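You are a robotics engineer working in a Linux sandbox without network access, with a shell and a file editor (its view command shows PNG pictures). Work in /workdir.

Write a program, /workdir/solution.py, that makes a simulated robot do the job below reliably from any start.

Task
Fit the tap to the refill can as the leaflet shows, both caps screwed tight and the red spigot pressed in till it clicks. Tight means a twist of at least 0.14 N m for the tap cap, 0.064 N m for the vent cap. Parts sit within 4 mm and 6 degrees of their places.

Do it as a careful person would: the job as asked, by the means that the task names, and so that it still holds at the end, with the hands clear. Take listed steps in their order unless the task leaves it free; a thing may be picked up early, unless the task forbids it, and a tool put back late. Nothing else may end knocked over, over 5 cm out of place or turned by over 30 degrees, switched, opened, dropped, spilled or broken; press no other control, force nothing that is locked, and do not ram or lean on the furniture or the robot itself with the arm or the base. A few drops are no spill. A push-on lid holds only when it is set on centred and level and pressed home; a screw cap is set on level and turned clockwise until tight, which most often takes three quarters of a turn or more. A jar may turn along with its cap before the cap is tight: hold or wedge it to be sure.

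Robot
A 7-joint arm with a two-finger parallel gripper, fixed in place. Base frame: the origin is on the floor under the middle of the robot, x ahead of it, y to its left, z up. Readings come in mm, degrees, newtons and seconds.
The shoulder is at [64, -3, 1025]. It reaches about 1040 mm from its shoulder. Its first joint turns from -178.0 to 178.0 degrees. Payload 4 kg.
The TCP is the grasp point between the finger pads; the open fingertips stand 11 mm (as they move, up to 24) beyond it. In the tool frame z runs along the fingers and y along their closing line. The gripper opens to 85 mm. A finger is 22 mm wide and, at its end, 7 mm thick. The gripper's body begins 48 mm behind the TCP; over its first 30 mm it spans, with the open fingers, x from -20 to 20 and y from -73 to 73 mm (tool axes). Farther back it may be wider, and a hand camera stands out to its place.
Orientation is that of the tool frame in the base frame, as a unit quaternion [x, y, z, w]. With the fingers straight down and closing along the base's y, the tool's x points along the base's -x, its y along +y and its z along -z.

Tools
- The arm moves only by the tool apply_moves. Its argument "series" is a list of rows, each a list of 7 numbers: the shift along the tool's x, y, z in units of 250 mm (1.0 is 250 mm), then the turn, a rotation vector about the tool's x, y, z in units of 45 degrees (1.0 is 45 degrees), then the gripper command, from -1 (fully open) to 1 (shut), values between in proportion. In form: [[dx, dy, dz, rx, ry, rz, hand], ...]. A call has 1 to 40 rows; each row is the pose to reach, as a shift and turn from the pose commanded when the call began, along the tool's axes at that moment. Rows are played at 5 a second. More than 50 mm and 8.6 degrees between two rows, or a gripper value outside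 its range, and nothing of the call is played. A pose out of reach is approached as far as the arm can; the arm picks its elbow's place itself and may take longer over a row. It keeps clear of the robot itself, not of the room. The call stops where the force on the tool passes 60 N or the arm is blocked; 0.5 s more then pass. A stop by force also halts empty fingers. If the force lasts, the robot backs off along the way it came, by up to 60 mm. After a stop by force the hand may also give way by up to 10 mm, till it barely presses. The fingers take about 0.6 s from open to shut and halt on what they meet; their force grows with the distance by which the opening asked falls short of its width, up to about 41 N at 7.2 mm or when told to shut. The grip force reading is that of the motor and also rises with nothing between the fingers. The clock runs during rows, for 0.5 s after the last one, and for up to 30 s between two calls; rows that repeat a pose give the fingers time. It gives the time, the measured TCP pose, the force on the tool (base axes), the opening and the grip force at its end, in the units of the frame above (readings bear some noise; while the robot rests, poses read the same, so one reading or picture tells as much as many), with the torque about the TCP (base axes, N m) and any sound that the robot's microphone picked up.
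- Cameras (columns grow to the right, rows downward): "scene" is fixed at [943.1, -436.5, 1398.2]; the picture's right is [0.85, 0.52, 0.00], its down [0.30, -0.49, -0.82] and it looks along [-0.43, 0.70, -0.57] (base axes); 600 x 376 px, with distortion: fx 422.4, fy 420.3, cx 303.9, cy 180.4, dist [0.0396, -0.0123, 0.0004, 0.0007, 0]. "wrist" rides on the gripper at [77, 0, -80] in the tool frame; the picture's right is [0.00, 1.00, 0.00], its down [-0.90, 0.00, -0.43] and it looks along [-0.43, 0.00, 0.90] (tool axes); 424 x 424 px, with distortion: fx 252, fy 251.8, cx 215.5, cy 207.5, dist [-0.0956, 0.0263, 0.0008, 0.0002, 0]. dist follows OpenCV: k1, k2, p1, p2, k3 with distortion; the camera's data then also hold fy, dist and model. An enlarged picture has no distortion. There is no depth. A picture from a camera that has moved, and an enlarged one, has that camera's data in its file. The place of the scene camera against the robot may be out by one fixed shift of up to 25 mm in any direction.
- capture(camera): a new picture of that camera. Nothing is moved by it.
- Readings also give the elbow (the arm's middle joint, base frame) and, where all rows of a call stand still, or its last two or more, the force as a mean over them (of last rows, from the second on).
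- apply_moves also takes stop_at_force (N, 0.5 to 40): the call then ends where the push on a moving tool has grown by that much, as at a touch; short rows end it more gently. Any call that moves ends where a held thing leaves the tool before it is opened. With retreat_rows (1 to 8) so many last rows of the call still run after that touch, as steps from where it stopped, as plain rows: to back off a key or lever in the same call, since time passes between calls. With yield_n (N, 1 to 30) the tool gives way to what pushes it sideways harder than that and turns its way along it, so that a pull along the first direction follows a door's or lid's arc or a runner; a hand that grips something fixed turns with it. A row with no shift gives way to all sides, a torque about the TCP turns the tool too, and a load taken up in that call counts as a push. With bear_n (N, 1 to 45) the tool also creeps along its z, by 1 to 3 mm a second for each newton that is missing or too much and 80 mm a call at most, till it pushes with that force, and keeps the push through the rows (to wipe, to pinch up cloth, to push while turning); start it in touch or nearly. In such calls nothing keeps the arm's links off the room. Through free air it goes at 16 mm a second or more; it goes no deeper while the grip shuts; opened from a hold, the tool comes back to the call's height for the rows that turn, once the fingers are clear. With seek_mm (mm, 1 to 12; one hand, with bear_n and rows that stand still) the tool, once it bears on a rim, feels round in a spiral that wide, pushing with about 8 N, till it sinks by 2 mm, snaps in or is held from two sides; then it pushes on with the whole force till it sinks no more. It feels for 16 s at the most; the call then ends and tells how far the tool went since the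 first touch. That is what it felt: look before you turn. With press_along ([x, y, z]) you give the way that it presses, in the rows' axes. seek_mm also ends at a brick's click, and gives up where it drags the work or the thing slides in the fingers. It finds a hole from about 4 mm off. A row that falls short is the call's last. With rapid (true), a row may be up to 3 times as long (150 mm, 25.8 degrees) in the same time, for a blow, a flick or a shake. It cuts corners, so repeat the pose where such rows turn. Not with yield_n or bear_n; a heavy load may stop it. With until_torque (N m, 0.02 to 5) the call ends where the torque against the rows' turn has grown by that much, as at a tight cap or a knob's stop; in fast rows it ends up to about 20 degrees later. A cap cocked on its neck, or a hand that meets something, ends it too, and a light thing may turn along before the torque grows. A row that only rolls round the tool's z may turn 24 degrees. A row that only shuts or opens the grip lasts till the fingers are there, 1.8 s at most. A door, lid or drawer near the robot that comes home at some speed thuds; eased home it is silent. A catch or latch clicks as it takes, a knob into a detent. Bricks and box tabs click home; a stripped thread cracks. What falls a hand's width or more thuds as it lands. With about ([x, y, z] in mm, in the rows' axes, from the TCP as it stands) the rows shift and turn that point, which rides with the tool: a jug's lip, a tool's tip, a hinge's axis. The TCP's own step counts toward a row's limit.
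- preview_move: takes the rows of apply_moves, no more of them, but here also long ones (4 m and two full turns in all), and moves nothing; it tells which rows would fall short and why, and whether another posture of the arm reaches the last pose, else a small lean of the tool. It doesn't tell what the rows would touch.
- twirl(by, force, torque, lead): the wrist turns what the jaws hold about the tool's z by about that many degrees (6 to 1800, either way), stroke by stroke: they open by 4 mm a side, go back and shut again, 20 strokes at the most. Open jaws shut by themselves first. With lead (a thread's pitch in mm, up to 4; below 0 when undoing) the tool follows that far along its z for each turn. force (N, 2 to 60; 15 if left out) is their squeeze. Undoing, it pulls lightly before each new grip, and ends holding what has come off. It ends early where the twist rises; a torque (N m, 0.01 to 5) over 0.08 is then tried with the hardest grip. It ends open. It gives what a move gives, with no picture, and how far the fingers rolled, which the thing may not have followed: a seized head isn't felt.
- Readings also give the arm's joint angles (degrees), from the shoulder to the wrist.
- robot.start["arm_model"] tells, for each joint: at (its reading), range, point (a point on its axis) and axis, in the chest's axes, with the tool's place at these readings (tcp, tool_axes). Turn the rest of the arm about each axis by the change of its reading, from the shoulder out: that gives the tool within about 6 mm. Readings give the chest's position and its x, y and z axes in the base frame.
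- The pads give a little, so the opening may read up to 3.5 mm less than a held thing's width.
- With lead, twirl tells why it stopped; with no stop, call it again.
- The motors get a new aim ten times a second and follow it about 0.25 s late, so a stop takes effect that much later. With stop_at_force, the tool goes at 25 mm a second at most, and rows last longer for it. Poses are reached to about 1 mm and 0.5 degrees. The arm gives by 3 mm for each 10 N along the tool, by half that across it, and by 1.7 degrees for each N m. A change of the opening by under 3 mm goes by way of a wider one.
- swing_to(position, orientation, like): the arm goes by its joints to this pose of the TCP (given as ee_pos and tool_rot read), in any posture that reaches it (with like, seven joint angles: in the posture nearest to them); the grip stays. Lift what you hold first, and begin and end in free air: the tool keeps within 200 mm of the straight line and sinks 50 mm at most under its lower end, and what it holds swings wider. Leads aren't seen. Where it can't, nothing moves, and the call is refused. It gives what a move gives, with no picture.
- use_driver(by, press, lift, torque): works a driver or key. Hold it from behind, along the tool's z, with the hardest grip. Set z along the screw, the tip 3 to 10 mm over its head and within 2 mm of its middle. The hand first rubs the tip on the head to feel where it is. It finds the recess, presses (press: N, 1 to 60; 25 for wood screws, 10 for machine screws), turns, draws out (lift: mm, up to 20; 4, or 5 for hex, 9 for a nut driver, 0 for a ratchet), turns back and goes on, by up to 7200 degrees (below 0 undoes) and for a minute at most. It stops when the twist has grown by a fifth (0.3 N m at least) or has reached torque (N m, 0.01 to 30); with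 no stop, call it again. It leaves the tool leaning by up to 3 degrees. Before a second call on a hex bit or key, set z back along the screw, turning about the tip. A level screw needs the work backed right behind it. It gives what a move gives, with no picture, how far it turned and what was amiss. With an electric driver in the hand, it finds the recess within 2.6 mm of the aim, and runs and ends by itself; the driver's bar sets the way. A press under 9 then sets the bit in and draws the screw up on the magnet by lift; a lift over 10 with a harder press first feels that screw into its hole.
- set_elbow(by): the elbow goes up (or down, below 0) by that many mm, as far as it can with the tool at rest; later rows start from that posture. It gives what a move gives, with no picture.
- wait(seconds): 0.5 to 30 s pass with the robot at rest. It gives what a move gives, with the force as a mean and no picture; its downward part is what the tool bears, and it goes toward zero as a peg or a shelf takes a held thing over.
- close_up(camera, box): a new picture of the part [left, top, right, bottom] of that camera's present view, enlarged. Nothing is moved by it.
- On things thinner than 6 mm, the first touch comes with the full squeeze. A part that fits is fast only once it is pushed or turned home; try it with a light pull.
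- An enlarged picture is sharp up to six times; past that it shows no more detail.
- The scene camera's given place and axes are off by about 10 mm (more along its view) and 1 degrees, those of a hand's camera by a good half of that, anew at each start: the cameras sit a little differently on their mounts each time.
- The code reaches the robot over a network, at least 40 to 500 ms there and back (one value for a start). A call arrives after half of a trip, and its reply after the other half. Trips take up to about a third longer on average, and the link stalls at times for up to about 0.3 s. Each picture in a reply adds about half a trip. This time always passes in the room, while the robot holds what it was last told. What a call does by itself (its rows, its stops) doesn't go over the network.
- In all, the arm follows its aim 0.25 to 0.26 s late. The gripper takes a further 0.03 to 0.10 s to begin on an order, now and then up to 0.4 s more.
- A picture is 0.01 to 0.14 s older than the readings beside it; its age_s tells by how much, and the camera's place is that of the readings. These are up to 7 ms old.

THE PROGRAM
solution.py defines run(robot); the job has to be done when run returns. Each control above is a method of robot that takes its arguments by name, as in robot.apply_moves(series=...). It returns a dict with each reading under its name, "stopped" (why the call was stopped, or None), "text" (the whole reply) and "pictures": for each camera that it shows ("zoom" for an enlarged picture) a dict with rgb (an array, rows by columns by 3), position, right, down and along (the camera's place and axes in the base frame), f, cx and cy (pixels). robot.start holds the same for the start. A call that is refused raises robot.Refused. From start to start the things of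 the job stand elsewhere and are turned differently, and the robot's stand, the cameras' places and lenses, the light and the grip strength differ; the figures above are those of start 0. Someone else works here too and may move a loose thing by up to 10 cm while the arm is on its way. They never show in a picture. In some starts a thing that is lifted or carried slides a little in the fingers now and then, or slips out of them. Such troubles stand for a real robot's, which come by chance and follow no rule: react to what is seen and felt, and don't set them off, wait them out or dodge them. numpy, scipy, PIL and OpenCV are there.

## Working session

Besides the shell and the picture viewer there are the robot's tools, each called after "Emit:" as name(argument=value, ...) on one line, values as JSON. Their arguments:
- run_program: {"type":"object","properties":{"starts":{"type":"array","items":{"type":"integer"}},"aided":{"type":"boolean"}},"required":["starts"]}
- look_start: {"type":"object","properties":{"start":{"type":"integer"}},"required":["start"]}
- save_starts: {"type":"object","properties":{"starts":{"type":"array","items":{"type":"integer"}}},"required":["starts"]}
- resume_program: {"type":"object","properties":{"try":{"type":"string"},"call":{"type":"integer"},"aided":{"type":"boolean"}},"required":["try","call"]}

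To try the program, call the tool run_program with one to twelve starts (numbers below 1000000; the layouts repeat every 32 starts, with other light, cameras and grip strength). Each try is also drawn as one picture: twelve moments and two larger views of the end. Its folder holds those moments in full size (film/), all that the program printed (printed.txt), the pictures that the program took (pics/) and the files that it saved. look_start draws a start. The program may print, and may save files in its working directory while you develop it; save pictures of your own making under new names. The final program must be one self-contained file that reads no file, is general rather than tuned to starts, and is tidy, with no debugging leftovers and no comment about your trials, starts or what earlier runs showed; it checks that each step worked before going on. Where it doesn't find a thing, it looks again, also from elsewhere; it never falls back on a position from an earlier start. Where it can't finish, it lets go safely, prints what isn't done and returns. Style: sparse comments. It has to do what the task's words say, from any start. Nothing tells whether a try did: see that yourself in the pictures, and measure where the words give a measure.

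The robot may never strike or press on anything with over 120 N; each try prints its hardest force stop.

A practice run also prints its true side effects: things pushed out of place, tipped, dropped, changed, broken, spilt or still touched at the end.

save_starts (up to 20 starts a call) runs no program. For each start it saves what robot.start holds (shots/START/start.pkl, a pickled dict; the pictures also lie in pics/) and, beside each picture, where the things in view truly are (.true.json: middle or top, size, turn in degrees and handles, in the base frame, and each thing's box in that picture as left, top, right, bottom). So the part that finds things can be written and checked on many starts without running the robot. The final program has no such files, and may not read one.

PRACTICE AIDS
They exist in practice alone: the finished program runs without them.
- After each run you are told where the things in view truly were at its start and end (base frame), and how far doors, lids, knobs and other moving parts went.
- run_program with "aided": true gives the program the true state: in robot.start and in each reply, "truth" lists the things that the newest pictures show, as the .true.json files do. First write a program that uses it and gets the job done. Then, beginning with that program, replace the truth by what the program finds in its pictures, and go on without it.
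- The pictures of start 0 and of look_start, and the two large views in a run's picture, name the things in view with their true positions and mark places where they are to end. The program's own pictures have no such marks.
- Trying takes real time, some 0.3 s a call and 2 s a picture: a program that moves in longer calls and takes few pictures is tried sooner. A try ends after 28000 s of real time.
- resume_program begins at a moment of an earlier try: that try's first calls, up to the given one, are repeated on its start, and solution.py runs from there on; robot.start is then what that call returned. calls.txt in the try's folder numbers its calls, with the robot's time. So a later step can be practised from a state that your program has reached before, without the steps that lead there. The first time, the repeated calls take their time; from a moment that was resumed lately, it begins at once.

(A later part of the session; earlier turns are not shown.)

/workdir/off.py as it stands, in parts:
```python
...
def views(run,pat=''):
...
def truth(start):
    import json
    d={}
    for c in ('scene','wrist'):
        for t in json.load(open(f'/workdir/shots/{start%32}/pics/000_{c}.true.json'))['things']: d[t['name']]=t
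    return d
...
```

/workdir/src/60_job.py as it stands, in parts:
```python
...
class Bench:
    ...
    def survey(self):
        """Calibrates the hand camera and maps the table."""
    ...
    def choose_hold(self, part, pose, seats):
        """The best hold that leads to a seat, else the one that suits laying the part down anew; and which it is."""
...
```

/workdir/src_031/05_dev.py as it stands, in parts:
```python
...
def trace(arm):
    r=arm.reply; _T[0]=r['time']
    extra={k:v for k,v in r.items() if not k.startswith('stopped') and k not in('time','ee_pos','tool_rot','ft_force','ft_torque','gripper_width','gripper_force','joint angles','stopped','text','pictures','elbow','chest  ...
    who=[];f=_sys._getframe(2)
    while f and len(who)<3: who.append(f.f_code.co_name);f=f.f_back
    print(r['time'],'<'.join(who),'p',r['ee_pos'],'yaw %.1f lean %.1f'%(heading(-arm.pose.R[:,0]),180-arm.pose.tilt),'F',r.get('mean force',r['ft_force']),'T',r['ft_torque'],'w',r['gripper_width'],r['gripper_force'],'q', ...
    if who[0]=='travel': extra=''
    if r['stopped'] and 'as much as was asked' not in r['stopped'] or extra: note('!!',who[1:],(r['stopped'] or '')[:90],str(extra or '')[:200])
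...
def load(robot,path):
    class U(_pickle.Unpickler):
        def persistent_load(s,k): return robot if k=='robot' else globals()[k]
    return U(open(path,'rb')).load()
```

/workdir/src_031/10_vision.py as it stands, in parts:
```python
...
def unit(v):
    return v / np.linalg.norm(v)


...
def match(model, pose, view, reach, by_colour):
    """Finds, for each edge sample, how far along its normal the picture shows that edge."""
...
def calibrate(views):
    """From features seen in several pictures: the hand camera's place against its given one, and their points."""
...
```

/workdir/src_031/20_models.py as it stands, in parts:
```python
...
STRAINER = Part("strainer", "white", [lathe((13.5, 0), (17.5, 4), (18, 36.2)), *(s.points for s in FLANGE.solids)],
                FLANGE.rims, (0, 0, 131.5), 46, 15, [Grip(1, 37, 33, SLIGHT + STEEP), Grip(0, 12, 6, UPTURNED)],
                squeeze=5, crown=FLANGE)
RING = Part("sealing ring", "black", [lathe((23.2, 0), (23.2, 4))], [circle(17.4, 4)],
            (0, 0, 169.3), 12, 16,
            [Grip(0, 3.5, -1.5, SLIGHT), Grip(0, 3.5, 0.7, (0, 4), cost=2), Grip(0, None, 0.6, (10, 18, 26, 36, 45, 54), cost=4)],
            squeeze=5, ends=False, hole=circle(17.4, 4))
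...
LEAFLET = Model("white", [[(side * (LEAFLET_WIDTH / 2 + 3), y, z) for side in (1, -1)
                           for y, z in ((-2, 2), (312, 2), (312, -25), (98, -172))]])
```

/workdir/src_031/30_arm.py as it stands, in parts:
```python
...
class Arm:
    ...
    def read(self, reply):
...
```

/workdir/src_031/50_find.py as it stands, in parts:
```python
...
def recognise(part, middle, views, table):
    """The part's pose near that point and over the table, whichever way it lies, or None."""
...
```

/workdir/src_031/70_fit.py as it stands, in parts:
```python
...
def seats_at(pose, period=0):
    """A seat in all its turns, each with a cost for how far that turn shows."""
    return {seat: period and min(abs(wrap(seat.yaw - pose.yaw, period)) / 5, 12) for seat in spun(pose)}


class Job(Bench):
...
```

```bash
cd /workdir; ls runs | tail -15; sed -n 1,70p runs/032_start69/notes.txt | cut -c1-220; cat runs/032_start69/printed.txt | tail -5
```

```text
030_start77
031_start33
031_start73
032_start104
032_start64
032_start65
032_start66
032_start67
032_start68
032_start69
032_start71
032_start72
032_start74
032_start78
032_start79
[0] travel 36 72.0 [ 571.21  -95.67 1154.9 ] -80
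[8] travel 8 72.0 [ 523.81   76.76 1104.9 ] -60
[11] travel 15 72.0 [ 513.19  255.27 1154.9 ] -10
[15] travel 14 72.0 [ 372.55  364.48 1114.9 ] 40
[22] !! ['travel', 'overview']  {'out of reach, approached as far as the arm can': 'row 1'}
[22] travel 11 72.0 [ 194.67  481.65 1154.9 ] 90
[25] travel 10 72.0 [ 367.39  300.89 1094.9 ] 130
[28] travel 11 72.0 [ 583.16  134.28 1134.9 ] 100
[32] CAL 824 636 [ 0.78  0.29 -7.42  3.9  -6.31 19.78] [0.12 0.26 0.28 0.26 0.16 0.29]
[32] can [389.83 337.04 739.8 ] -3.3 overlap 0.71
[32] leaflet 268 [779.09 198.08 739.8 ] -45.0 30.2
[32]   board 0.06 [694.15  68.32 739.8 ] 134.6
[32]   candidate strainer 0.94 [737.33 -70.46 775.8 ]
[32]   candidate strainer 0.79 [1087.33  134.54  775.8 ]
[32]   candidate strainer 0.6 [ 877.33 -325.46  765.8 ]
[32]   candidate sealing ring 0.8 [622.33  54.54 763.8 ]
[32]   candidate sealing ring 0.34 [ 937.33 -122.96  743.8 ]
[32]   candidate sealing ring 0.29 [ 962.33 -170.46  763.8 ]
[32]   candidate tap cap 0.97 [834.83  49.54 765.8 ]
[32]   candidate tap cap 0.58 [ 899.83 -137.96  765.8 ]
[32]   candidate tap cap 0.43 [ 957.33 -175.46  765.8 ]
[32]   candidate spigot 0.97 [639.83 207.04 769.8 ]
[32]   candidate vent cap 0.92 [574.83 242.04 753.8 ]
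[32]   candidate vent cap 0.79 [1087.33  142.04  763.8 ]
[32]   candidate vent cap 0.66 [ 897.33 -337.96  753.8 ]
[32] travel 9 72.0 [ 437.81  328.24 1091.07] 96
[53] travel 11 72.0 [ 513.55  200.76 1020.42] 87
[57] travel 25 44.0 [ 319.79  272.58 1049.46] -94
[64] can [389.99 336.97 739.46] -3.31 sup [0.68, 0.76, 0.96]
[64] travel 23 72.0 [726.74 -39.83 927.87] -92
[101] travel 16 39.0 [639.08  10.97 864.64] -87
[136] travel 10 39.0 [720.89  15.22 904.51] -68
[142]   recognise strainer [743.2  -70.74 760.01] tilt 0.1 yaw -33 sup 0.98 ov 0.75 sh 0.95
[142]   holds 163 0.0
[142] pick strainer lean 0 w 47 tool lean 0 roll -60
[142] travel 6 4.4 [743.15 -70.75 816.02] -60
[159]   hover [-0.27  0.26  0.  ] 0.97 0.95
[165]   gripped 45.1 12.5 [0.21 0.01 0.03]
[168] travel 9 42.3 [ 697.21  -69.38 1084.31] -49
[174] !! ['follow', 'travel']  {'heard': 'thud'}
[174] travel 10 72.0 [ 655.07   91.45 1026.57] -46
[181] travel 14 72.0 [ 585.38   -6.35 1036.52] -108
[188]   candidate strainer 0.89 [1087.49  161.97  765.46]
[188]   candidate strainer 0.6 [579.99 229.47 765.46]
[188]   candidate strainer 0.51 [ 897.49 -320.53  765.46]
[188] travel 20 5.6 [923.87  59.67 873.32] 66
[198] travel 6 2.3 [905.18  69.79 849.95] 81
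[208] !! ['travel', 'look']  {'out of reach, approached as far as the arm can': 'row 1'}
[208] travel 3 2.3 [905.18  69.79 849.95] 81
[213]   recognise strainer [1088.57  168.22  765.05] tilt 108.8 yaw 48 sup 0.14 ov 0.62 sh 0.98
[213] travel 22 2.4 [585.69 204.21 918.77] 75
[233] travel 13 51.7 [541.11 116.35 864.79] 78
[240] travel 21 26.8 [549.87 211.88 916.98] 117
[248]   recognise strainer [587.98 245.05 744.23] tilt 70.8 yaw 15 sup 0.26 ov 0.41 sh 0.45
[248] travel 25 26.8 [ 841.82 -325.71  910.54] 125
[269] travel 17 51.1 [ 777.73 -368.53  852.23] 52
[276] travel 6 51.1 [ 798.43 -319.25  885.3 ] 31
[281]   recognise strainer [ 888.17 -346.87  715.2 ] tilt 36.4 yaw 1 sup 0.4 ov 0.62 sh 1.0
[281] travel 35 32.0 [ 286.52  327.87 1027.79] 28
[309] travel 7 72.0 [ 405.83  433.09 1025.72] 30
[314] travel 8 72.0 [ 572.9   313.08 1026.21] 36
[322] travel 8 72.0 [ 423.78  198.01 1027.7 ] 40
[328]   candidate strainer 0.89 [1087.49  161.97  765.46]
[328]   candidate strainer 0.81 [482.49 601.97 765.46]
[328]   candidate strainer 0.61 [659.99 584.47 775.46]
[328] travel 24 7.8 [923.87  59.67 873.32] 66
[340] travel 3 7.8 [923.87  59.67 873.32] 66
[344] travel 3 7.8 [923.87  59.67 873.32] 66
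[350]   recognise strainer [998.4   89.8  900.47] tilt 39.5 yaw -28 sup 0.69 ov 0.87 sh 0.99
[350] travel 13 7.8 [ 901.89   56.14 1017.64] 67
Stopped: the strainer was not found. Not done: the strainer in the neck; the sealing ring on the strainer; the tap cap screwed tight; the spigot pressed in; the vent cap screwed tight.
```

View /workdir/runs/032_start69/film.png

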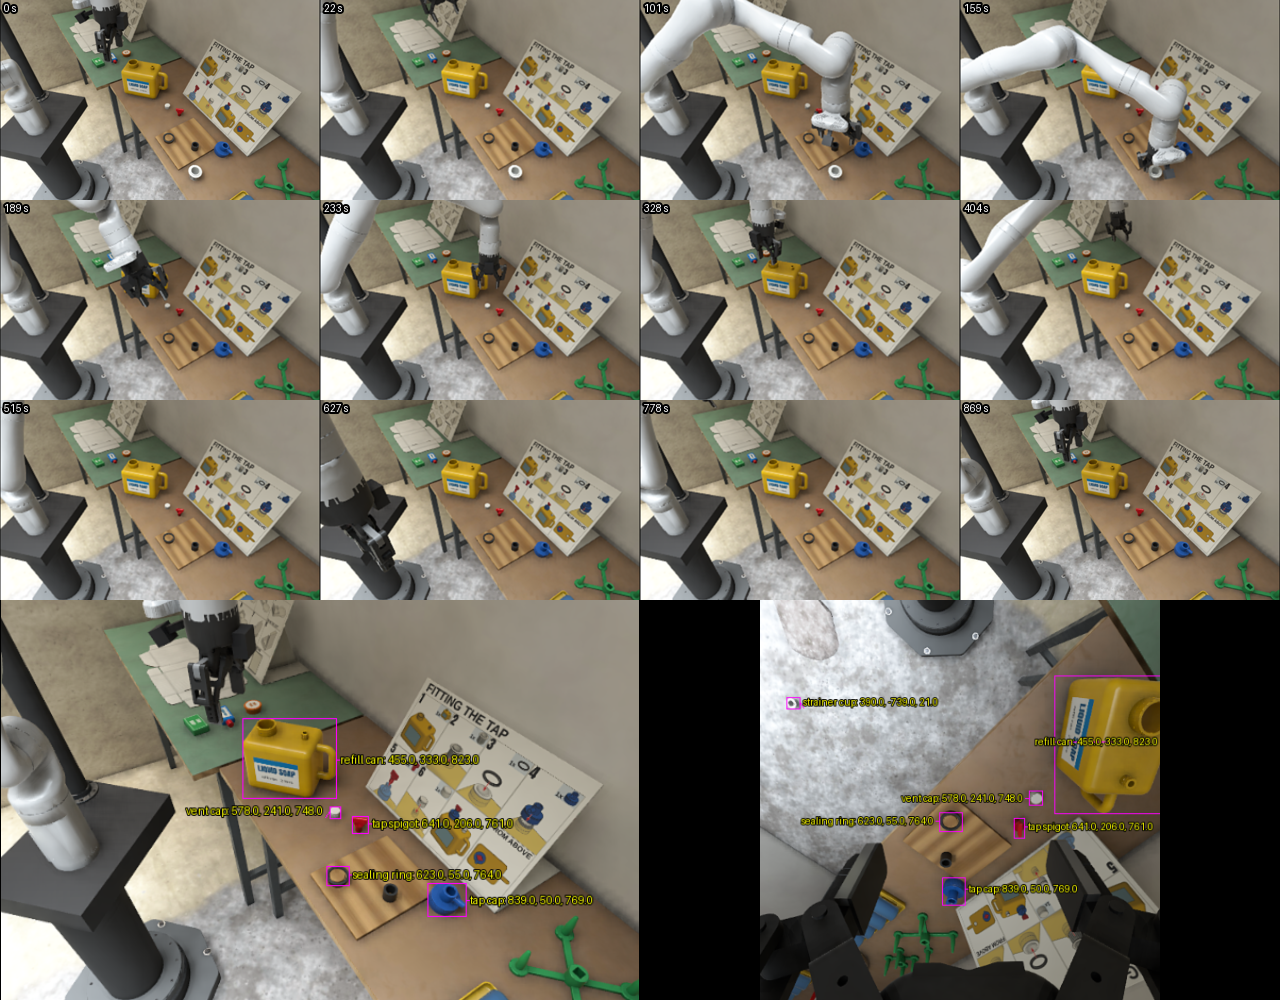

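```bash
cd /workdir; awk '$1>140 && $1<182' runs/032_start69/trace.txt | cut -c1-260; grep -n "" runs/032_start69/calls.txt | sed -n 20,45p | cut -c1-200
```

```text
142.2 play<follow<travel p [721.5, 13.8, 904.3] yaw 125.0 lean 21.3 F [-0.02, 0.44, 0.4] T [0.01, 0.01, -0.03] w 85.3 0.0 q [16, 62, 21, 34, 2, 90, -62]  
155.1 play<follow<travel p [743.0, -70.9, 814.7] yaw 114.2 lean 0.4 F [0.05, -0.04, -0.55] T [0.0, 0.03, -0.04] w 61.2 0.1 q [-2, 65, 12, 39, -11, 76, -56]  
156.9 play<line<settle p [743.1, -70.9, 814.7] yaw 114.2 lean 0.4 F [-0.38, -0.09, 0.15] T [0.01, -0.01, 0.02] w 61.2 0.1 q [-2, 65, 12, 39, -11, 76, -56]  
158.7 play<line<settle p [742.7, -71.0, 815.7] yaw 114.2 lean 0.4 F [-0.2, 0.3, 0.1] T [0.0, -0.04, 0.01] w 61.2 0.0 q [-2, 65, 12, 39, -11, 76, -56]  
162.7 play<line<pick p [743.3, -71.0, 794.3] yaw 114.2 lean 0.4 F [0.5, -0.5, 0.3] T [0.01, -0.01, 0.0] w 61.2 0.0 q [-2, 66, 12, 40, -11, 74, -55]  
165.2 play<grip<pick p [743.0, -70.7, 794.7] yaw 114.2 lean 0.3 F [0.21, 0.01, 0.03] T [0.02, 0.0, -0.02] w 45.1 12.5 q [-2, 66, 12, 40, -11, 74, -55]  
168.5 play<line<pick p [742.7, -70.5, 839.8] yaw 114.2 lean 0.3 F [-0.6, 0.7, -0.3] T [0.02, 0.0, -0.02] w 41.2 0.0 q [-2, 64, 12, 38, -11, 79, -56]  
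173.5 play<follow<travel p [697.9, -67.8, 1085.8] yaw 123.5 lean 7.2 F [0.2, -0.14, 0.44] T [0.0, 0.03, 0.03] w 60.1 0.0 q [-5, 45, 10, 32, -10, 97, -47]  {'heard': 'thud'}
181.4 play<follow<travel p [655.1, 91.8, 1028.1] yaw 172.0 lean 35.0 F [0.19, 0.02, 0.05] T [0.0, -0.02, 0.0] w 60.1 0.0 q [33, 40, 16, 62, 26, 77, -40]  
20:20 63.6 s apply_moves
21:21 65.1 s close_up
22:22 100.7 s apply_moves
23:23 129.0 s close_up
24:24 135.8 s apply_moves
25:25 136.9 s close_up
26:26 142.2 s apply_moves
27:27 143.4 s close_up
28:28 155.1 s apply_moves
29:29 156.9 s apply_moves
30:30 158.7 s apply_moves
31:31 159.7 s close_up
32:32 162.7 s apply_moves
33:33 165.2 s apply_moves
34:34 168.5 s apply_moves
35:35 173.5 s apply_moves
36:36 174.7 s close_up
37:37 181.4 s apply_moves
38:38 182.4 s close_up
39:39 188.5 s apply_moves
40:40 189.4 s close_up
41:41 198.1 s apply_moves
42:42 199.0 s close_up
43:43 203.1 s apply_moves
44:44 207.6 s set_elbow
45:45 208.6 s close_up
```

```bash
cd /workdir; cat > t32.py <<'E'
import glob,re,numpy as np
for d in sorted(glob.glob('runs/0[12-3][0-9]_start*')):
    r=int(d[5:8])
    if r in (27,28,30,31,23) or r<17: continue
    try: L=open(d+'/trace.txt').read().splitlines(); N=open(d+'/notes.txt').read().splitlines()
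    except: continue
    prev=None
    for l in L:
        m=re.match(r'(\S+) (\S+) p \[(.*?)\].* w (\S+) (\S+) q \[.*?\](.*)',l)
        if not m: continue
        t,who,p,w,f,rest=float(m[1]),m[2],np.array(eval(m[3])),float(m[4]),float(m[5]),m[6]
        if prev and prev[4]>3 and (f<1.5 or 'left the tool' in rest) and 'grip' not in who and 'release' not in who:
            part=[n for n in N if re.match(r'\[\d+\] pick',n) and int(n[1:n.index(']')])<=t]
            part=part[-1].split('pick ')[1].split(' lean')[0] if part else '?'
            after=[n for n in N if 'recognise '+part in n and int(n[1:n.index(']')])>t and float(re.search(r'sup (\S+)',n)[1])>0.7]
            a=re.search(r'\[([^\]]*)\] tilt (\S+)',after[0][after[0].index('recog'):]) if after else None
            print(d[5:],int(t),part,who,prev[2].round(),'->',p.round(),'left' if 'left' in rest else '','thud' if 'thud' in rest else '', '| found',(np.array(a[1].split(),float).round(),a[2]) if a else None)
        prev=(t,who,p,w,f)
E
python3 t32.py | cut -c1-230
```

```text
017_start13 402 spigot play<travel<hover [632.  23. 823.] -> [ 631.   27. 1042.] left thud | found (array([711.,  73., 752.]), '80.5')
018_start11 225 sealing ring play<travel<hover [603. 239. 826.] -> [353. 514. 940.] left thud | found (array([508., 471., 742.]), '0.5')
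024_start2 650 vent cap play<travel<hover [866.  80. 815.] -> [ 491.  506. 1039.] left thud | found None
024_start3 171 sealing ring play<travel<hover [570.  76. 826.] -> [520. 200. 960.] left thud | found None
024_start4 154 strainer play<travel<hover [583. 200. 840.] -> [ 445.  462. 1019.] left thud | found (array([483., 320., 759.]), '81.0')
024_start4 755 vent cap play<travel<hover [648. 283. 813.] -> [525. 483. 933.] left  | found (array([575., 302., 749.]), '0.2')
024_start4 805 vent cap play<travel<hover [573. 303. 814.] -> [455. 568. 997.] left thud | found None
026_start13 93 strainer play<line<pick [418. 189. 795.] -> [418. 189. 840.] left  | found (array([381., 220., 759.]), '80.7')
026_start13 411 tap cap play<follow<carry [652. 184. 819.] -> [607. 216. 796.] left  | found (array([628., 203., 775.]), '1.1')
026_start13 713 vent cap play<follow<carry [472. 241. 812.] -> [433. 295. 942.] left thud | found (array([455., 173., 748.]), '179.1')
026_start7 628 spigot play<follow<carry [702. 147. 848.] -> [670. 270. 833.] left  | found (array([696., 187., 771.]), '0.1')
026_start7 632 spigot play<follow<travel [670. 270. 833.] -> [ 648.  222. 1089.]   | found (array([696., 187., 771.]), '0.1')
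026_start7 931 spigot play<follow<carry [559. 269. 818.] -> [561. 417. 951.] left thud | found (array([602., 379., 752.]), '79.4')
029_start73 149 sealing ring play<line<pick [531. 239. 782.] -> [532. 239. 828.]   | found (array([532., 239., 764.]), '1.0')
029_start77 503 spigot play<follow<carry [633.  22. 836.] -> [532. 221. 818.] left  | found (array([561., 178., 762.]), '79.9')
029_start77 507 spigot play<follow<travel [532. 221. 818.] -> [ 533.  204. 1084.]   | found (array([561., 178., 762.]), '79.9')
032_start67 374 sealing ring play<follow<carry [567.  75. 828.] -> [444. 322. 922.] left  | found (array([496., 288., 742.]), '0.2')
032_start69 168 strainer play<line<pick [743. -71. 795.] -> [743. -70. 840.]   | found None
```

```bash
cd /workdir; sed -n 70,140p runs/032_start69/notes.txt | grep -v travel | cut -c1-200; cat t9.py; cat off.py; cat t4.py; ls /tmp/*.pkl | head -40; python3 -c "import numpy,cv2,scipy;print(numpy.__version__,cv2.__version__,scipy.__version__,cv2.getNumThreads())"
```

```text
[383]   recognise strainer [987.29 139.26 899.95] tilt 93.4 yaw 40 sup 0.4 ov 0.72 sh 0.96
[417]   recognise strainer [475.42 617.37 759.83] tilt 55.9 yaw -41 sup 0.17 ov 0.56 sh 0.9
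[464]   recognise strainer [661.86 611.88 772.01] tilt 3.3 yaw 4 sup 0.16 ov 0.61 sh 0.95
[525]   candidate strainer 0.89 [1087.49  161.97  765.46]
[525]   candidate strainer 0.51 [574.99 239.47 765.46]
[525]   candidate strainer 0.47 [644.99 606.97 765.46]
[548]   recognise strainer [573.6  226.35 760.53] tilt 90.7 yaw 15 sup 0.18 ov 0.3 sh 0.31
[587]   recognise strainer [651.41 632.21 767.51] tilt 82.9 yaw 21 sup 0.19 ov 0.58 sh 0.93
[665]   candidate strainer 0.77 [1087.49  134.47  775.46]
[665]   candidate strainer 0.74 [1087.49 -363.03  765.46]
[665]   candidate strainer 0.55 [574.99 236.97 765.46]
[696]   recognise strainer [1121.86  149.04  767.23] tilt 101.3 yaw -9 sup 0.16 ov 0.61 sh 0.99
[736]   recognise strainer [1094.29 -367.23  779.72] tilt 113.3 yaw -9 sup 0.2 ov 0.6 sh 1.0
[793]   candidate strainer 0.74 [1087.49 -363.03  765.46]
[793]   candidate strainer 0.56 [574.99 236.97 765.46]
[793]   candidate strainer 0.36 [729.99  36.97 765.46]
[821]   recognise strainer [1061.28 -342.08  823.91] tilt 118.4 yaw -11 sup 0.22 ov 0.63 sh 1.0
[852]   recognise strainer [724.43  29.41 768.06] tilt 91.4 yaw -2 sup 0.27 ov 0.28 sh 0.36
Traceback (most recent call last):
exec(open('/workdir/off.py').read())
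import sys
note=lambda *a:print(a[1],end=" ") if "board" in a[0] else None
TR={3:((743,305,-45),(639,96,-39)),9:((724,453,-48),(605,251,-45)),10:((779,331,-47),(663,118,-52))}
def load_sv(f):
    d,points,can=pickle.load(open(f,'rb'));vs=[]
    for l in d:
        p,R=l['pose'];v=View(dict(rgb=l['rgb'],f=l['f'],cx=l['c'][0]+.5,cy=l['c'][1]+.5,position=p,right=R[:,0],down=R[:,1],along=R[:,2]));v.blind=l['blind'];vs.append(v)
    run,st=f[8:-4].split('_');st=int(st)
    tf='/workdir/runs/%03d_start%d/truth.pkl'%(int(run),st)
    if os.path.exists(tf):
        t=pickle.load(open(tf,'rb'));tr=[(*t[n]['centre'][:2],t[n]['yaw']) if n in t else None for n in('tap leaflet','tap parts board')]
    else: tr=TR.get(st%32,(None,None))
    return st,vs,points,Pose(*can),tr
if __name__=='__main__':
  for f in sorted(glob.glob('/tmp/sv_*.pkl')):
    st,vs,points,can,(tl,tb)=load_sv(f)
    L=find_leaflet(points,can,vs);o=''
    if L and tl:
        R=turn(Z,tl[2]);foot=np.array([*tl[:2],740])+R@[0,-96.5,0]
        o='leaf %s yaw %.1f slope %.1f'%(((L.p-foot)@R).round(0),wrap(heading(L.R[:,0])-tl[2]),angle(L.R[:,1],Z))
    else: o='leaf %s'%(L and L.p.round())
    room=Room();room.things[CAN]=can;room.table=can.p[2]
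    if L: room.things[LEAFLET]=L
    B=Plan(vs,room).board()
    print(st,o,'| board',None if B is None else ((B.p[:2]-tb[:2]).round(0),round(wrap(B.yaw-tb[2]))) if tb else (B.p.round(),round(B.yaw)))
# offline helper: exec this, then views(run)
import os,glob,pickle
os.chdir('/tmp')
for f in sorted(glob.glob('/workdir/src/[0-8]*.py')): exec(open(f).read())
os.chdir('/workdir')
note=print
def views(run,pat=''):
    import re
    out=[]
    for i,l in enumerate(pickle.load(open(glob.glob('/workdir/runs/%03d_start%s/views.pkl'%(int(str(run).split(':')[0]),(str(run)+':*').split(':')[1]))[0],'rb'))):
        if not re.search(pat,l['name']): continue
        p,R=l['given'];v=View(dict(rgb=l['rgb'],f=l['f'],cx=l['centre'][0]+.5,cy=l['centre'][1]+.5,position=p,right=R[:,0],down=R[:,1],along=R[:,2]))
        v.pose=Pose(*l['pose']);H,W=l['rgb'].shape[:2];v.blind=np.unpackbits(l['blind'])[:H*W].reshape(H,W)>0;v.name=l['name'];v.marks=l['marks'];v.i=i;v.t=l['t']
        out.append(v)
    return out
def truth(start):
    import json
    d={}
    for c in ('scene','wrist'):
        for t in json.load(open(f'/workdir/shots/{start%32}/pics/000_{c}.true.json'))['things']: d[t['name']]=t
    return d
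def montage(ims,nc,name='/workdir/v/m.png'):
    from PIL import Image
    H=max(i.shape[0] for i in ims);W=max(i.shape[1] for i in ims);M=Image.new('RGB',(W*nc,H*((len(ims)+nc-1)//nc)))
    for j,i in enumerate(ims): M.paste(Image.fromarray(i if i.dtype==np.uint8 else (np.clip(i,0,1)*255).astype(np.uint8)),((j%nc)*W,(j//nc)*H))
    M.save(name)
# builds /tmp/job<layout>.pkl from recorded sweeps
exec(open('/workdir/off.py').read())
class Fake:
    def __init__(s,st): s.start=pickle.load(open(f'/workdir/shots/{st}/start.pkl','rb'))
trace=lambda a:None;note=lambda *a:None
N=dict(zip(PARTS,('strainer cup','sealing ring','tap cap','tap spigot','vent cap')))
for run in '23:32 23:33 23:34 23:35 22:4 23:37 18:6 23:39 23:40 22:9 23:42 18:11 23:44 23:45 23:46 23:47'.split():
    st=int(run.split(':')[1])%32;T=truth(st)
    vs=views(run,'overview')[:7];job=Job(Fake(st));job.sweep=lambda b:vs;job.measure_can=lambda:None
    job.survey();del job.sweep,job.measure_can
    print(st,'edge',job.edge,'can beyond',round(job.edge@[*job.can.p[:2],1]),[(len(job.guesses[p]),round(np.linalg.norm((job.guesses[p][0]-T[N[p]]['centre'])[:2]))) for p in PARTS],flush=True)
    job.robot.n=0;save(job,f'/tmp/job{st}')
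/tmp/cases0.pkl
/tmp/cases1.pkl
/tmp/inhand.pkl
/tmp/job0.pkl
/tmp/job1.pkl
/tmp/job10.pkl
/tmp/job11.pkl
/tmp/job12.pkl
/tmp/job13.pkl
/tmp/job14.pkl
/tmp/job15.pkl
/tmp/job2.pkl
/tmp/job3.pkl
/tmp/job4.pkl
/tmp/job5.pkl
/tmp/job6.pkl
/tmp/job7.pkl
/tmp/job8.pkl
/tmp/job9.pkl
/tmp/sv_18_11.pkl
/tmp/sv_18_6.pkl
/tmp/sv_18_7.pkl
/tmp/sv_21_3.pkl
/tmp/sv_22_10.pkl
/tmp/sv_22_4.pkl
/tmp/sv_22_9.pkl
/tmp/sv_23_32.pkl
/tmp/sv_23_33.pkl
/tmp/sv_23_34.pkl
/tmp/sv_23_35.pkl
/tmp/sv_23_37.pkl
/tmp/sv_23_39.pkl
/tmp/sv_23_40.pkl
/tmp/sv_23_42.pkl
/tmp/sv_23_44.pkl
/tmp/sv_23_45.pkl
/tmp/sv_23_46.pkl
/tmp/sv_23_47.pkl
/tmp/vents.pkl
2.3.5 4.12.0 1.16.1 2
```

```bash
cd /workdir; cat > t33.py <<'E'
exec(open('/workdir/off.py').read())
import resource,time
def mem(s): print(s,resource.getrusage(resource.RUSAGE_SELF).ru_maxrss//1024,'MB',round(time.process_time(),1),'s',flush=True)
class Fake:
    def __init__(s,st): s.start=pickle.load(open(f'/workdir/shots/{st}/start.pkl','rb'))
trace=lambda a:None;note=lambda *a:None
mem('import')
vs=views('23:37','overview')[:7];mem('views')
calibrate(vs);mem('cal')
job=Job(Fake(5));job.sweep=lambda b:vs;job.measure_can=lambda:None
job.survey();mem('survey')
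vs=views('32:69','look<study')[:3]
p=recognise(STRAINER,np.array([740,-70,770.]),vs,740);mem('recognise')
recognise(RING,np.array([740,-70,770.]),vs,740);mem('recognise ring')
job.choose_hold(STRAINER,p,seats_at(STRAINER.seat));mem('hold')
E
python3 t33.py
```

```text
import 95 MB 1.2 s
views 118 MB 1.2 s
cal 160 MB 2.8 s
survey 461 MB 16.3 s
recognise 461 MB 17.2 s
recognise ring 461 MB 19.3 s
hold 461 MB 20.6 s
```

```bash
cd /workdir; cat > t34.py <<'E'
exec(open('/workdir/off.py').read())
class Fake:
    def __init__(s,st): s.start=pickle.load(open(f'/workdir/shots/{st}/start.pkl','rb'))
trace=lambda a:None;note=lambda *a:None
print(list(truth(5)))
for st in range(16):
    job=load(Fake(st),f'/tmp/job{st}.pkl');T=truth(st)
    L=job.room.things[LEAFLET];n=unit(-L.axis*[1,1,0])
    d=lambda p:round(float((np.r_[p[:2],0]-L.p)@n))
    s=[d(p) for p in job.spots]
    print(st,'spots',min(s),np.percentile(s,95).round(),max(s),'edge.n',round(job.edge[:2]@n[:2],2),'shoulder',d(job.arm.shoulder),{k[:8]:d(t['centre']) for k,t in T.items()})
E
python3 t34.py | cut -c1-330
```

```text
['refill can', 'strainer cup', 'sealing ring', 'tap cap', 'tap spigot', 'vent cap', 'tap parts board']
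0 spots -227 141.0 172 edge.n -1.0 shoulder -625 {'refill c': -34, 'strainer': -54, 'sealing ': -187, 'tap cap': -268, 'tap spig': -153, 'vent cap': -173, 'tap part': -131}
1 spots -236 78.0 121 edge.n -1.0 shoulder -749 {'refill c': -113, 'strainer': -91, 'sealing ': -193, 'tap cap': -179, 'tap spig': -150, 'vent cap': -225}
2 spots -237 39.0 96 edge.n -1.0 shoulder -728 {'refill c': -67, 'strainer': -62, 'sealing ': -188, 'tap cap': -219, 'tap spig': -167, 'vent cap': -116}
3 spots -242 140.0 154 edge.n -1.0 shoulder -598 {'refill c': -146, 'strainer': -106, 'sealing ': -186, 'tap cap': -169, 'tap spig': -175, 'vent cap': 10, 'soap bar': -266, 'sample f': -176}
4 spots -233 82.0 137 edge.n -1.0 shoulder -726 {'refill c': -67, 'strainer': -200, 'sealing ': -194, 'tap cap': -100, 'tap spig': -83, 'vent cap': -115}
5 spots -234 133.0 148 edge.n -1.0 shoulder -649 {'refill c': -134, 'strainer': -216, 'sealing ': -212, 'tap cap': -63, 'tap spig': -93, 'vent cap': -112, 'tap part': -153}
6 spots -253 18.0 55 edge.n -1.0 shoulder -798 {'refill c': -152, 'strainer': -112, 'sealing ': -187, 'tap cap': -61, 'tap spig': -251, 'vent cap': -191}
7 spots -236 -51.0 -8 edge.n -1.0 shoulder -749 {'refill c': -73, 'strainer': -232, 'sealing ': -205, 'tap cap': -65, 'tap spig': -190, 'vent cap': -212}
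8 spots -248 -29.0 42 edge.n -1.0 shoulder -754 {'refill c': -90, 'strainer': -173, 'sealing ': -196, 'tap cap': -63, 'tap spig': -171, 'vent cap': -188}
9 spots -255 99.0 133 edge.n -1.0 shoulder -698 {'refill c': -119, 'strainer': -114, 'sealing ': -187, 'tap cap': -89, 'tap spig': -46, 'vent cap': -251}
10 spots -242 126.0 145 edge.n -1.0 shoulder -651 {'refill c': -163, 'strainer': -164, 'sealing ': -186, 'tap cap': 0, 'tap spig': -226, 'vent cap': -55}
11 spots -232 93.0 122 edge.n -1.0 shoulder -746 {'refill c': -112, 'strainer': -108, 'sealing ': -194, 'tap cap': -59, 'tap spig': -216, 'vent cap': -15}
12 spots -238 133.0 148 edge.n -1.0 shoulder -652 {'refill c': -154, 'strainer': -215, 'sealing ': -210, 'tap cap': -107, 'tap spig': -275, 'vent cap': -41, 'tap part': -146}
13 spots -231 132.0 151 edge.n -1.0 shoulder -599 {'refill c': -145, 'strainer': -212, 'sealing ': -195, 'tap cap': -51, 'tap spig': -178, 'vent cap': -137, 'tap leaf': 100}
14 spots -233 113.0 134 edge.n -1.0 shoulder -701 {'refill c': -143, 'strainer': -209, 'sealing ': -204, 'tap cap': -62, 'tap spig': -44, 'vent cap': -143, 'soap bar': -273, 'sample f': -184}
15 spots -228 115.0 143 edge.n -1.0 shoulder -692 {'refill c': -121, 'strainer': -131, 'sealing ': -176, 'tap cap': -99, 'tap spig': -215, 'vent cap': -244, 'tap part': -115, 'tap leaf': 100}
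```

```bash
cd /workdir; grep -v "travel [0-9]" runs/032_start64/notes.txt | awk -F'[][]' '$2>330' | cut -c1-200 | head -90
```

```text
[353]   in hand [ 0.16  0.06 -0.23] [ 0.2  -0.01 -2.22] 0.95 0.83 0.98 46.4
[353]   target [ 1.08 -0.25  0.  ] -0.12 0.95 0.76
[364]   lowered [ 0.58 -0.49  7.32] 0.5 [-0.5 -0.5 -0.1] False
[388] examine sealing ring [ -1.55   0.05 167.78] tilt 1.0 yaw -121.0 0.96 0.97
[411]   recognise tap cap [660.86 -73.75 766.12] tilt 3.0 yaw 9 sup 0.58 ov 0.9 sh 0.92
[411]   holds 63 1.3
[411] pick tap cap lean 0 w 57 tool lean 3 roll -116
[455]   hover [-1.05 -1.11  0.  ] 0.39 0.9
[473]   recognise tap cap [660.74 -73.55 766.34] tilt 2.4 yaw 3 sup 0.57 ov 0.88 sh 0.91
[473]   holds 71 1.0
[473] pick tap cap lean 0 w 57 tool lean 2 roll -123
[511]   hover [-0.4  -0.09  0.  ] 0.41 0.91
[534]   recognise tap cap [660.7  -73.65 765.93] tilt 3.3 yaw 10 sup 0.6 ov 0.9 sh 0.93
[534]   holds 62 1.4
[534] pick tap cap lean 0 w 57 tool lean 3 roll -115
[575]   hover [-1.05 -1.13  0.  ] 0.39 0.9
[594]   recognise tap cap [659.65 -74.84 766.  ] tilt 16.1 yaw 18 sup 0.88 ov 0.93 sh 0.94
[640] !! ['travel', 'look']  {'out of reach, approached as far as the arm can': 'row 1'}
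[645]   recognise tap cap [659.45 -74.1  765.56] tilt 15.9 yaw 18 sup 0.91 ov 0.94 sh 0.94
[695]   recognise tap cap [660.17 -73.56 767.07] tilt 10.1 yaw -70 sup 0.66 ov 0.87 sh 0.89
[695]   holds 110 1.8
[695] pick tap cap lean 0 w 57 tool lean 10 roll 70
[734]   hover [1.19 0.65 0.  ] 0.73 0.86
[742]   gripped 55.3 29.3 [ 0.01 -0.09 -0.12]
[745]   in hand [-0.19  0.38  0.41] [-1.23  4.9   0.  ] 0.94 0.83 0.86 55.3
[745] carry 14 [(37, 45), (49, 87), (45, 87), (44, 82), (36, 68), (33, 54), (34, 38), (34, 36), (34, 39), (34, 59), (34, 66)]
[771]   in hand [-0.14 -0.03  0.49] [ 0.09  0.75 -0.01] 0.97 0.9 0.9 55.3
[771]   target [ 1.28 -0.48  0.  ] -0.08 1.0 0.83
[780]   lowered [ 0.05  0.48 -0.81] 0.9 [1.  0.4 1. ] False
[788]   rolled 95 of 95 [ -0.3    0.68 161.2 ] yaw -59 T 0.01 [-0.2 -1.3  5.9] 54.7 J [  41.1 -136.7] 
[813]   target [-0.43 -0.35  0.  ] 0.1 1.0 0.94
[813]   regrip lean 0 [ 0.    0.   -0.39] -13.6 0.78 0.83
[813]    check [-0.11 -0.31  0.  ] 0.8
[844]   rolled 294 of 295 [ -0.28   0.2  156.41] yaw -7 T 0.0 [-0.2 -1.8  8.3] 54.0 J [  44.4 -139.4] 
[866]   target [0.3  0.84 0.  ] 0.26 0.96 0.78
[866]   regrip lean 0 [0.   0.   1.14] 27.9 0.8 0.84
[866]    check [-0.33 -0.31  0.  ] 0.93
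[897]   rolled 250 of 250 [  0.64   0.87 153.95] yaw 131 T 0.01 [-5.4 -2.8  7.4] 54.2 J [  49.3 -137. ] 
[921]   target [ 0.1  -0.59  0.  ] -0.07 0.97 0.94
[921]   regrip lean 0 [ 0.    0.   -0.26] -36.5 0.91 0.86
[921]    check [-0.12 -0.25  0.  ] 0.97
[936]   rolled 36 of 36 [  0.02  -0.23 153.  ] yaw 59 T 0.01 [-1.9  0.4 10.7] 54.3 J [ 15.1 106.9] 
[936]   target [-1.95  0.67  0.  ] -0.11 1.0 0.67
[942]   rolled 36 of 36 [ -2.09   0.18 152.5 ] yaw 23 T 0.04 [ 1.1  1.8 12.6] 54.3 J [21.2 73.2] 
[942]   target [2.05 0.28 0.  ] 0.07 0.98 0.6
[948]   rolled 36 of 36 [ -0.59   0.34 151.91] yaw -13 T 0.02 [-0.4  0.9 11.3] 54.3 J [27.  39.4] 
[948]   target [ 0.72 -0.06  0.  ] -0.1 0.69 0.65
[952] !! ['roll_cap', 'drive'] stopped in row 4: the torque grew by the amount asked; the commanded pose is now the measu 
[952]   rolled 8 of 36 [  0.03   0.1  151.71] yaw -22 T -0.39 [-0.3 -0.3  1.5] 54.3 J [28.2 31.3] STOP
[954]   rolled 1 of 3 [ -0.07   0.02 151.61] yaw -23 T 0.49 [-3.1 -2.6 16.1] 54.3 J [28.2 30.2] 
[957]   rolled 3 of 3 [ -0.35  -1.36 151.22] yaw -26 T 0.57 [-3.3 -2.2 16.8] 54.3 J [28.8 27.2] 
[957] TURNED 755.7795531301851
[981] can [564.35 403.3  739.73] -179.58 sup [0.98, 0.94, 0.85]
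[999] examine tap cap [ -0.16  -0.15 152.18] tilt 0.1 yaw -31.9 0.82 0.81
[1021]   recognise spigot [550.41 185.01 760.17] tilt 0.5 yaw 118 sup 0.82 ov 0.94 sh 0.95
[1021]   holds 96 0.9
[1021] pick spigot lean 0 w 7 tool lean 0 roll 98
[1037]   hover [ 0.02 -0.06  0.  ] 1.0 0.88
[1044]   gripped 7.9 33.4 [0.2  0.02 0.  ]
[1047]   in hand [-0.03  0.02 -0.06] [0.05 0.09 0.5 ] 1.0 1.0 0.83 7.9
[1047] carry 14 [(22, 22), (34, 45), (30, 44), (27, 36), (22, 26), (23, 21), (24, 21), (23, 21), (21, 21), (20, 23), (21, 26)]
[1067]   in hand [ 0.1  -0.04 -0.06] [-0.34  0.45  0.24] 1.0 1.0 0.81 7.9
[1067]   target [-0.51 -0.32  0.  ] 0.0 0.73 0.84
[1075]   lowered [ 0.52 -0.48 -5.42] 0.8 [ 0.8 -0.3 -0.6] True
[1079] !! ['line', 'lower'] stopped in row 4: the force on the tool changed by as much as was asked; the commanded pos {'heard': 'snap'}
[1079]   lowered [ 0.19 -0.08  0.69] 0.9 [ 0.8 -0.3  0.3] False
[1082]   press 15 {} [ -0.35  -0.52 179.37] [-1.52 -3.16 12.23] snap 
[1101] examine spigot [ -0.68   0.13 179.84] tilt 1.0 yaw -31.3 0.88 0.95
[1122] can [564.19 403.31 739.36] -179.46 sup [0.83, 0.96, 0.75]
[1146]   recognise vent cap [741.09 -23.06 757.8 ] tilt 0.2 yaw -9 sup 0.97 ov 0.92 sh 0.94
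[1146]   holds 89 2.2
[1146] pick vent cap lean 0 w 25 tool lean 0 roll 86
[1160]   hover [-0.24 -0.12  0.  ] 1.0 0.81
[1167]   gripped 25.1 33.1 [-0.06 -0.16  0.56]
[1170]   in hand [ 0.78 -0.17 -0.43] [ 0.54  0.1  -0.03] 0.96 0.96 0.84 25.1
[1170] carry 14 [(35, 35), (57, 71), (51, 64), (47, 59), (40, 45), (35, 34), (38, 41), (36, 36), (34, 33), (36, 39), (38, 44)]
[1193]   in hand [ 0.34  0.05 -0.29] [ 0.11 -0.44 -0.14] 1.0 1.0 0.94 25.1
[1193]   target [-0.43 -0.09  0.  ] 0.12 0.97 0.94
[1201]   lowered [ 0.18 -0.62 -0.66] 0.9 [0.5 0.4 0.2] False
[1206]   rolled 24 of 25 [ 94.69   0.38 152.35] yaw 152 T 0.04 [-0.8 -0.7  6.6] 25.1 J [21.3 88.8] 
[1222]   target [0.41 0.25 0.  ] 0.37 0.98 0.84
[1222]   regrip lean 0 [ 0.   -0.   -0.28] 3.4 0.99 0.75
[1222]    check [-0.06  0.12  0.  ] 1.0
[1245]   rolled 120 of 120 [ 94.5    0.7  150.56] yaw 36 T 0.02 [-2.6 -2.   8. ] 24.9 J [ 57.1 -73.7] 
[1262]   target [ 0.18 -0.04  0.  ] -0.15 0.92 0.84
[1262]   regrip lean 0 [0.   0.   0.63] 1.8 0.99 0.74
[1262]    check [0.03 0.02 0.  ] 0.98
[1282]   rolled 120 of 120 [ 94.45   0.68 149.59] yaw -82 T -0.01 [-2.8 -2.3  8.2] 24.8 J [ 53.7 -78.1] 
[1300]   target [-0.1   0.08  0.  ] -0.1 0.91 0.84
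[1300]   regrip lean 0 [ 0.   -0.    0.54] 0.2 0.99 0.74
```

```bash
cd /workdir; ls runs/032_start64; for d in runs/02[4-9]_* runs/032_*; do a=$(grep -h "TURNED" $d/notes.txt | head -1 | awk '{print int($3)}'); b=$(grep -h "examine tap cap" $d/notes.txt | tail -1 | sed 's/.*examine tap cap//'); c=$(grep -h "examine spigot" $d/notes.txt | tail -1| sed 's/.*yaw//'); e=$(grep -h "examine sealing" $d/notes.txt | tail -1| sed 's/.*ring//' | cut -d']' -f1);  [ -n "$b" ] && echo "${d:5} $a $b | $c | $e"; done
```

```text
calls.txt
film
film.png
notes.txt
pics
printed.txt
solution.py
trace.txt
views.pkl
024_start0 751  [  0.14   0.28 153.09] tilt 0.1 yaw -2.2 0.88 0.88 |  -0.9 1.0 0.95 |  [ -0.48  -0.76 168.82
024_start1 752  [  0.26  -0.66 153.13] tilt 0.6 yaw -1.1 0.75 0.68 |  -178.8 0.96 0.81 |  [  0.33   0.59 169.46
024_start2 751  [  0.07  -0.24 153.26] tilt 0.4 yaw -0.7 0.69 0.88 |  0.1 0.99 0.94 |  [  1.41  -1.02 168.83
024_start4 746  [  0.59   0.19 153.39] tilt 0.6 yaw 1.3 0.86 0.77 |  -1.2 0.93 0.79 |  [ -0.42   0.75 169.3 
024_start5 750  [ -0.06   0.7  153.66] tilt 0.7 yaw 2.7 0.8 0.77 |  1.0 0.96 0.79 |  [  1.     0.54 168.57
025_start10 755  [ -0.23   0.24 152.63] tilt 0.4 yaw -16.6 0.77 0.9 |  0.3 0.97 0.91 |  [  0.44   0.58 168.88
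025_start14 747  [  0.27   0.1  152.92] tilt 0.4 yaw -10.6 0.86 0.75 |  -178.8 0.95 0.87 |  [ -0.02   1.88 168.94
025_start2 750  [  0.03  -0.14 153.54] tilt 0.3 yaw -2.0 0.77 0.89 |  179.9 0.98 0.94 |  [  0.88   0.18 169.15
025_start3 739  [  0.09   0.46 153.92] tilt 0.8 yaw 3.9 0.71 0.79 |  178.3 0.88 0.86 |  [ -0.65   0.85 168.77
025_start8 750  [ -0.13  -0.4  153.09] tilt 0.2 yaw -153.2 0.82 0.87 |  -2.5 0.96 0.96 |  [ -0.91   1.35 169.  
026_start13 748  [  0.11   0.64 153.1 ] tilt 0.8 yaw -7.5 0.71 0.79 |  -0.5 0.97 0.86 |  [  1.26   0.   169.28
026_start15 745  [ -0.08   0.24 153.55] tilt 0.2 yaw 0.9 0.82 0.89 |  179.6 0.99 0.96 |  [ -0.26  -0.61 169.92
026_start36 744  [ -0.16   0.2  153.21] tilt 0.5 yaw -2.5 0.85 0.66 |  -0.4 0.95 0.76 |  [ -0.43  -0.77 169.2 
026_start40 755  [ -0.06   0.05 153.02] tilt 0.7 yaw -0.7 0.78 0.88 |  1.0 0.96 0.95 |  [ -0.05   1.12 169.26
026_start6 756  [ -0.26   0.33 152.14] tilt 0.4 yaw -10.8 0.75 0.86 |  1.3 0.91 0.96 |  [  0.7    1.25 168.83
026_start7 747  [  0.13   0.4  152.88] tilt 0.2 yaw 13.0 0.85 0.9 |  -164.5 0.99 0.96 |  [ -0.33  -0.74 168.93
027_start33 744  [ -0.32  -0.09 152.3 ] tilt 0.3 yaw 7.8 0.95 0.84 |  -51.8 0.92 0.96 |  [  1.03  -0.29 168.17
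027_start38 749  [ -0.27  -0.04 152.24] tilt 0.1 yaw 15.9 0.97 0.88 |  -163.8 0.95 0.96 |  [ -0.65  -0.89 168.5 
027_start44 751  [ -0.47  -0.23 152.41] tilt 0.3 yaw -12.5 0.75 0.86 |  -71.2 0.97 0.9 |  [  0.27  -0.5  168.57
028_start34 746  [ -0.02  -0.26 153.36] tilt 0.2 yaw -3.3 0.88 0.84 |  -4.3 0.97 0.96 |  [ -0.67   0.46 168.75
028_start43 729  [ -0.3   -0.08 152.83] tilt 0.1 yaw 24.6 0.98 0.83 |  25.5 0.96 0.92 |  [  0.44   1.18 169.48
028_start45 749  [ -0.27   0.7  152.46] tilt 0.3 yaw 0.4 0.94 0.84 |  0.3 0.98 0.95 |  [ -1.21  -1.22 168.96
028_start46 744  [  0.28   0.38 152.16] tilt 0.2 yaw 11.6 0.98 0.83 |  -168.6 0.86 0.93 |  [  0.37   0.49 168.58
029_start70 748  [  0.07   0.1  152.69] tilt 0.2 yaw 4.3 0.94 0.86 |  4.7 0.95 0.73 |  [  0.47   0.64 169.48
029_start71 750  [  0.04   0.   152.92] tilt 0.4 yaw 5.8 0.81 0.82 |  -174.6 0.89 0.95 |  [  0.43   0.18 168.91
029_start73 747  [ -0.03  -0.4  152.95] tilt 0.1 yaw 9.0 0.98 0.89 |  8.0 0.97 0.94 |  [  0.37   0.28 168.9 
029_start75 746  [  0.05   0.17 152.45] tilt 0.1 yaw 5.7 0.97 0.8 |  6.4 0.86 0.78 |  [ -0.01  -0.91 169.04
029_start76 733  [ -0.05  -0.13 153.05] tilt 0.4 yaw 19.8 0.99 0.83 |  19.3 0.97 0.86 |  [  0.34  -0.63 169.33
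029_start77 749  [ -0.25   0.54 153.12] tilt 0.2 yaw 5.7 0.97 0.75 |  6.0 0.97 0.84 |  [ -0.09  -0.29 168.81
032_start104 738  [ -0.18   0.02 152.52] tilt 0.1 yaw 10.2 0.98 0.91 |  -169.6 1.0 0.94 |  [ -0.01  -0.15 169.05
032_start64 755  [ -0.16  -0.15 152.18] tilt 0.1 yaw -31.9 0.82 0.81 |  -31.3 0.88 0.95 |  [ -1.55   0.05 167.78
032_start67 736  [ -0.77   0.21 151.87] tilt 0.1 yaw 21.5 0.87 0.85 |  -159.3 0.96 0.91 |  [  0.55   0.39 167.95
032_start68 749  [ -0.09  -0.01 153.04] tilt 0.1 yaw 4.0 0.81 0.8 |  3.8 0.7 0.88 |  [  0.32  -0.14 169.59
032_start79 751  [ -0.26   0.47 153.12] tilt 0.3 yaw 4.8 0.82 0.87 |  -174.1 0.83 0.94 |  [ -1.47   0.22 168.93
```

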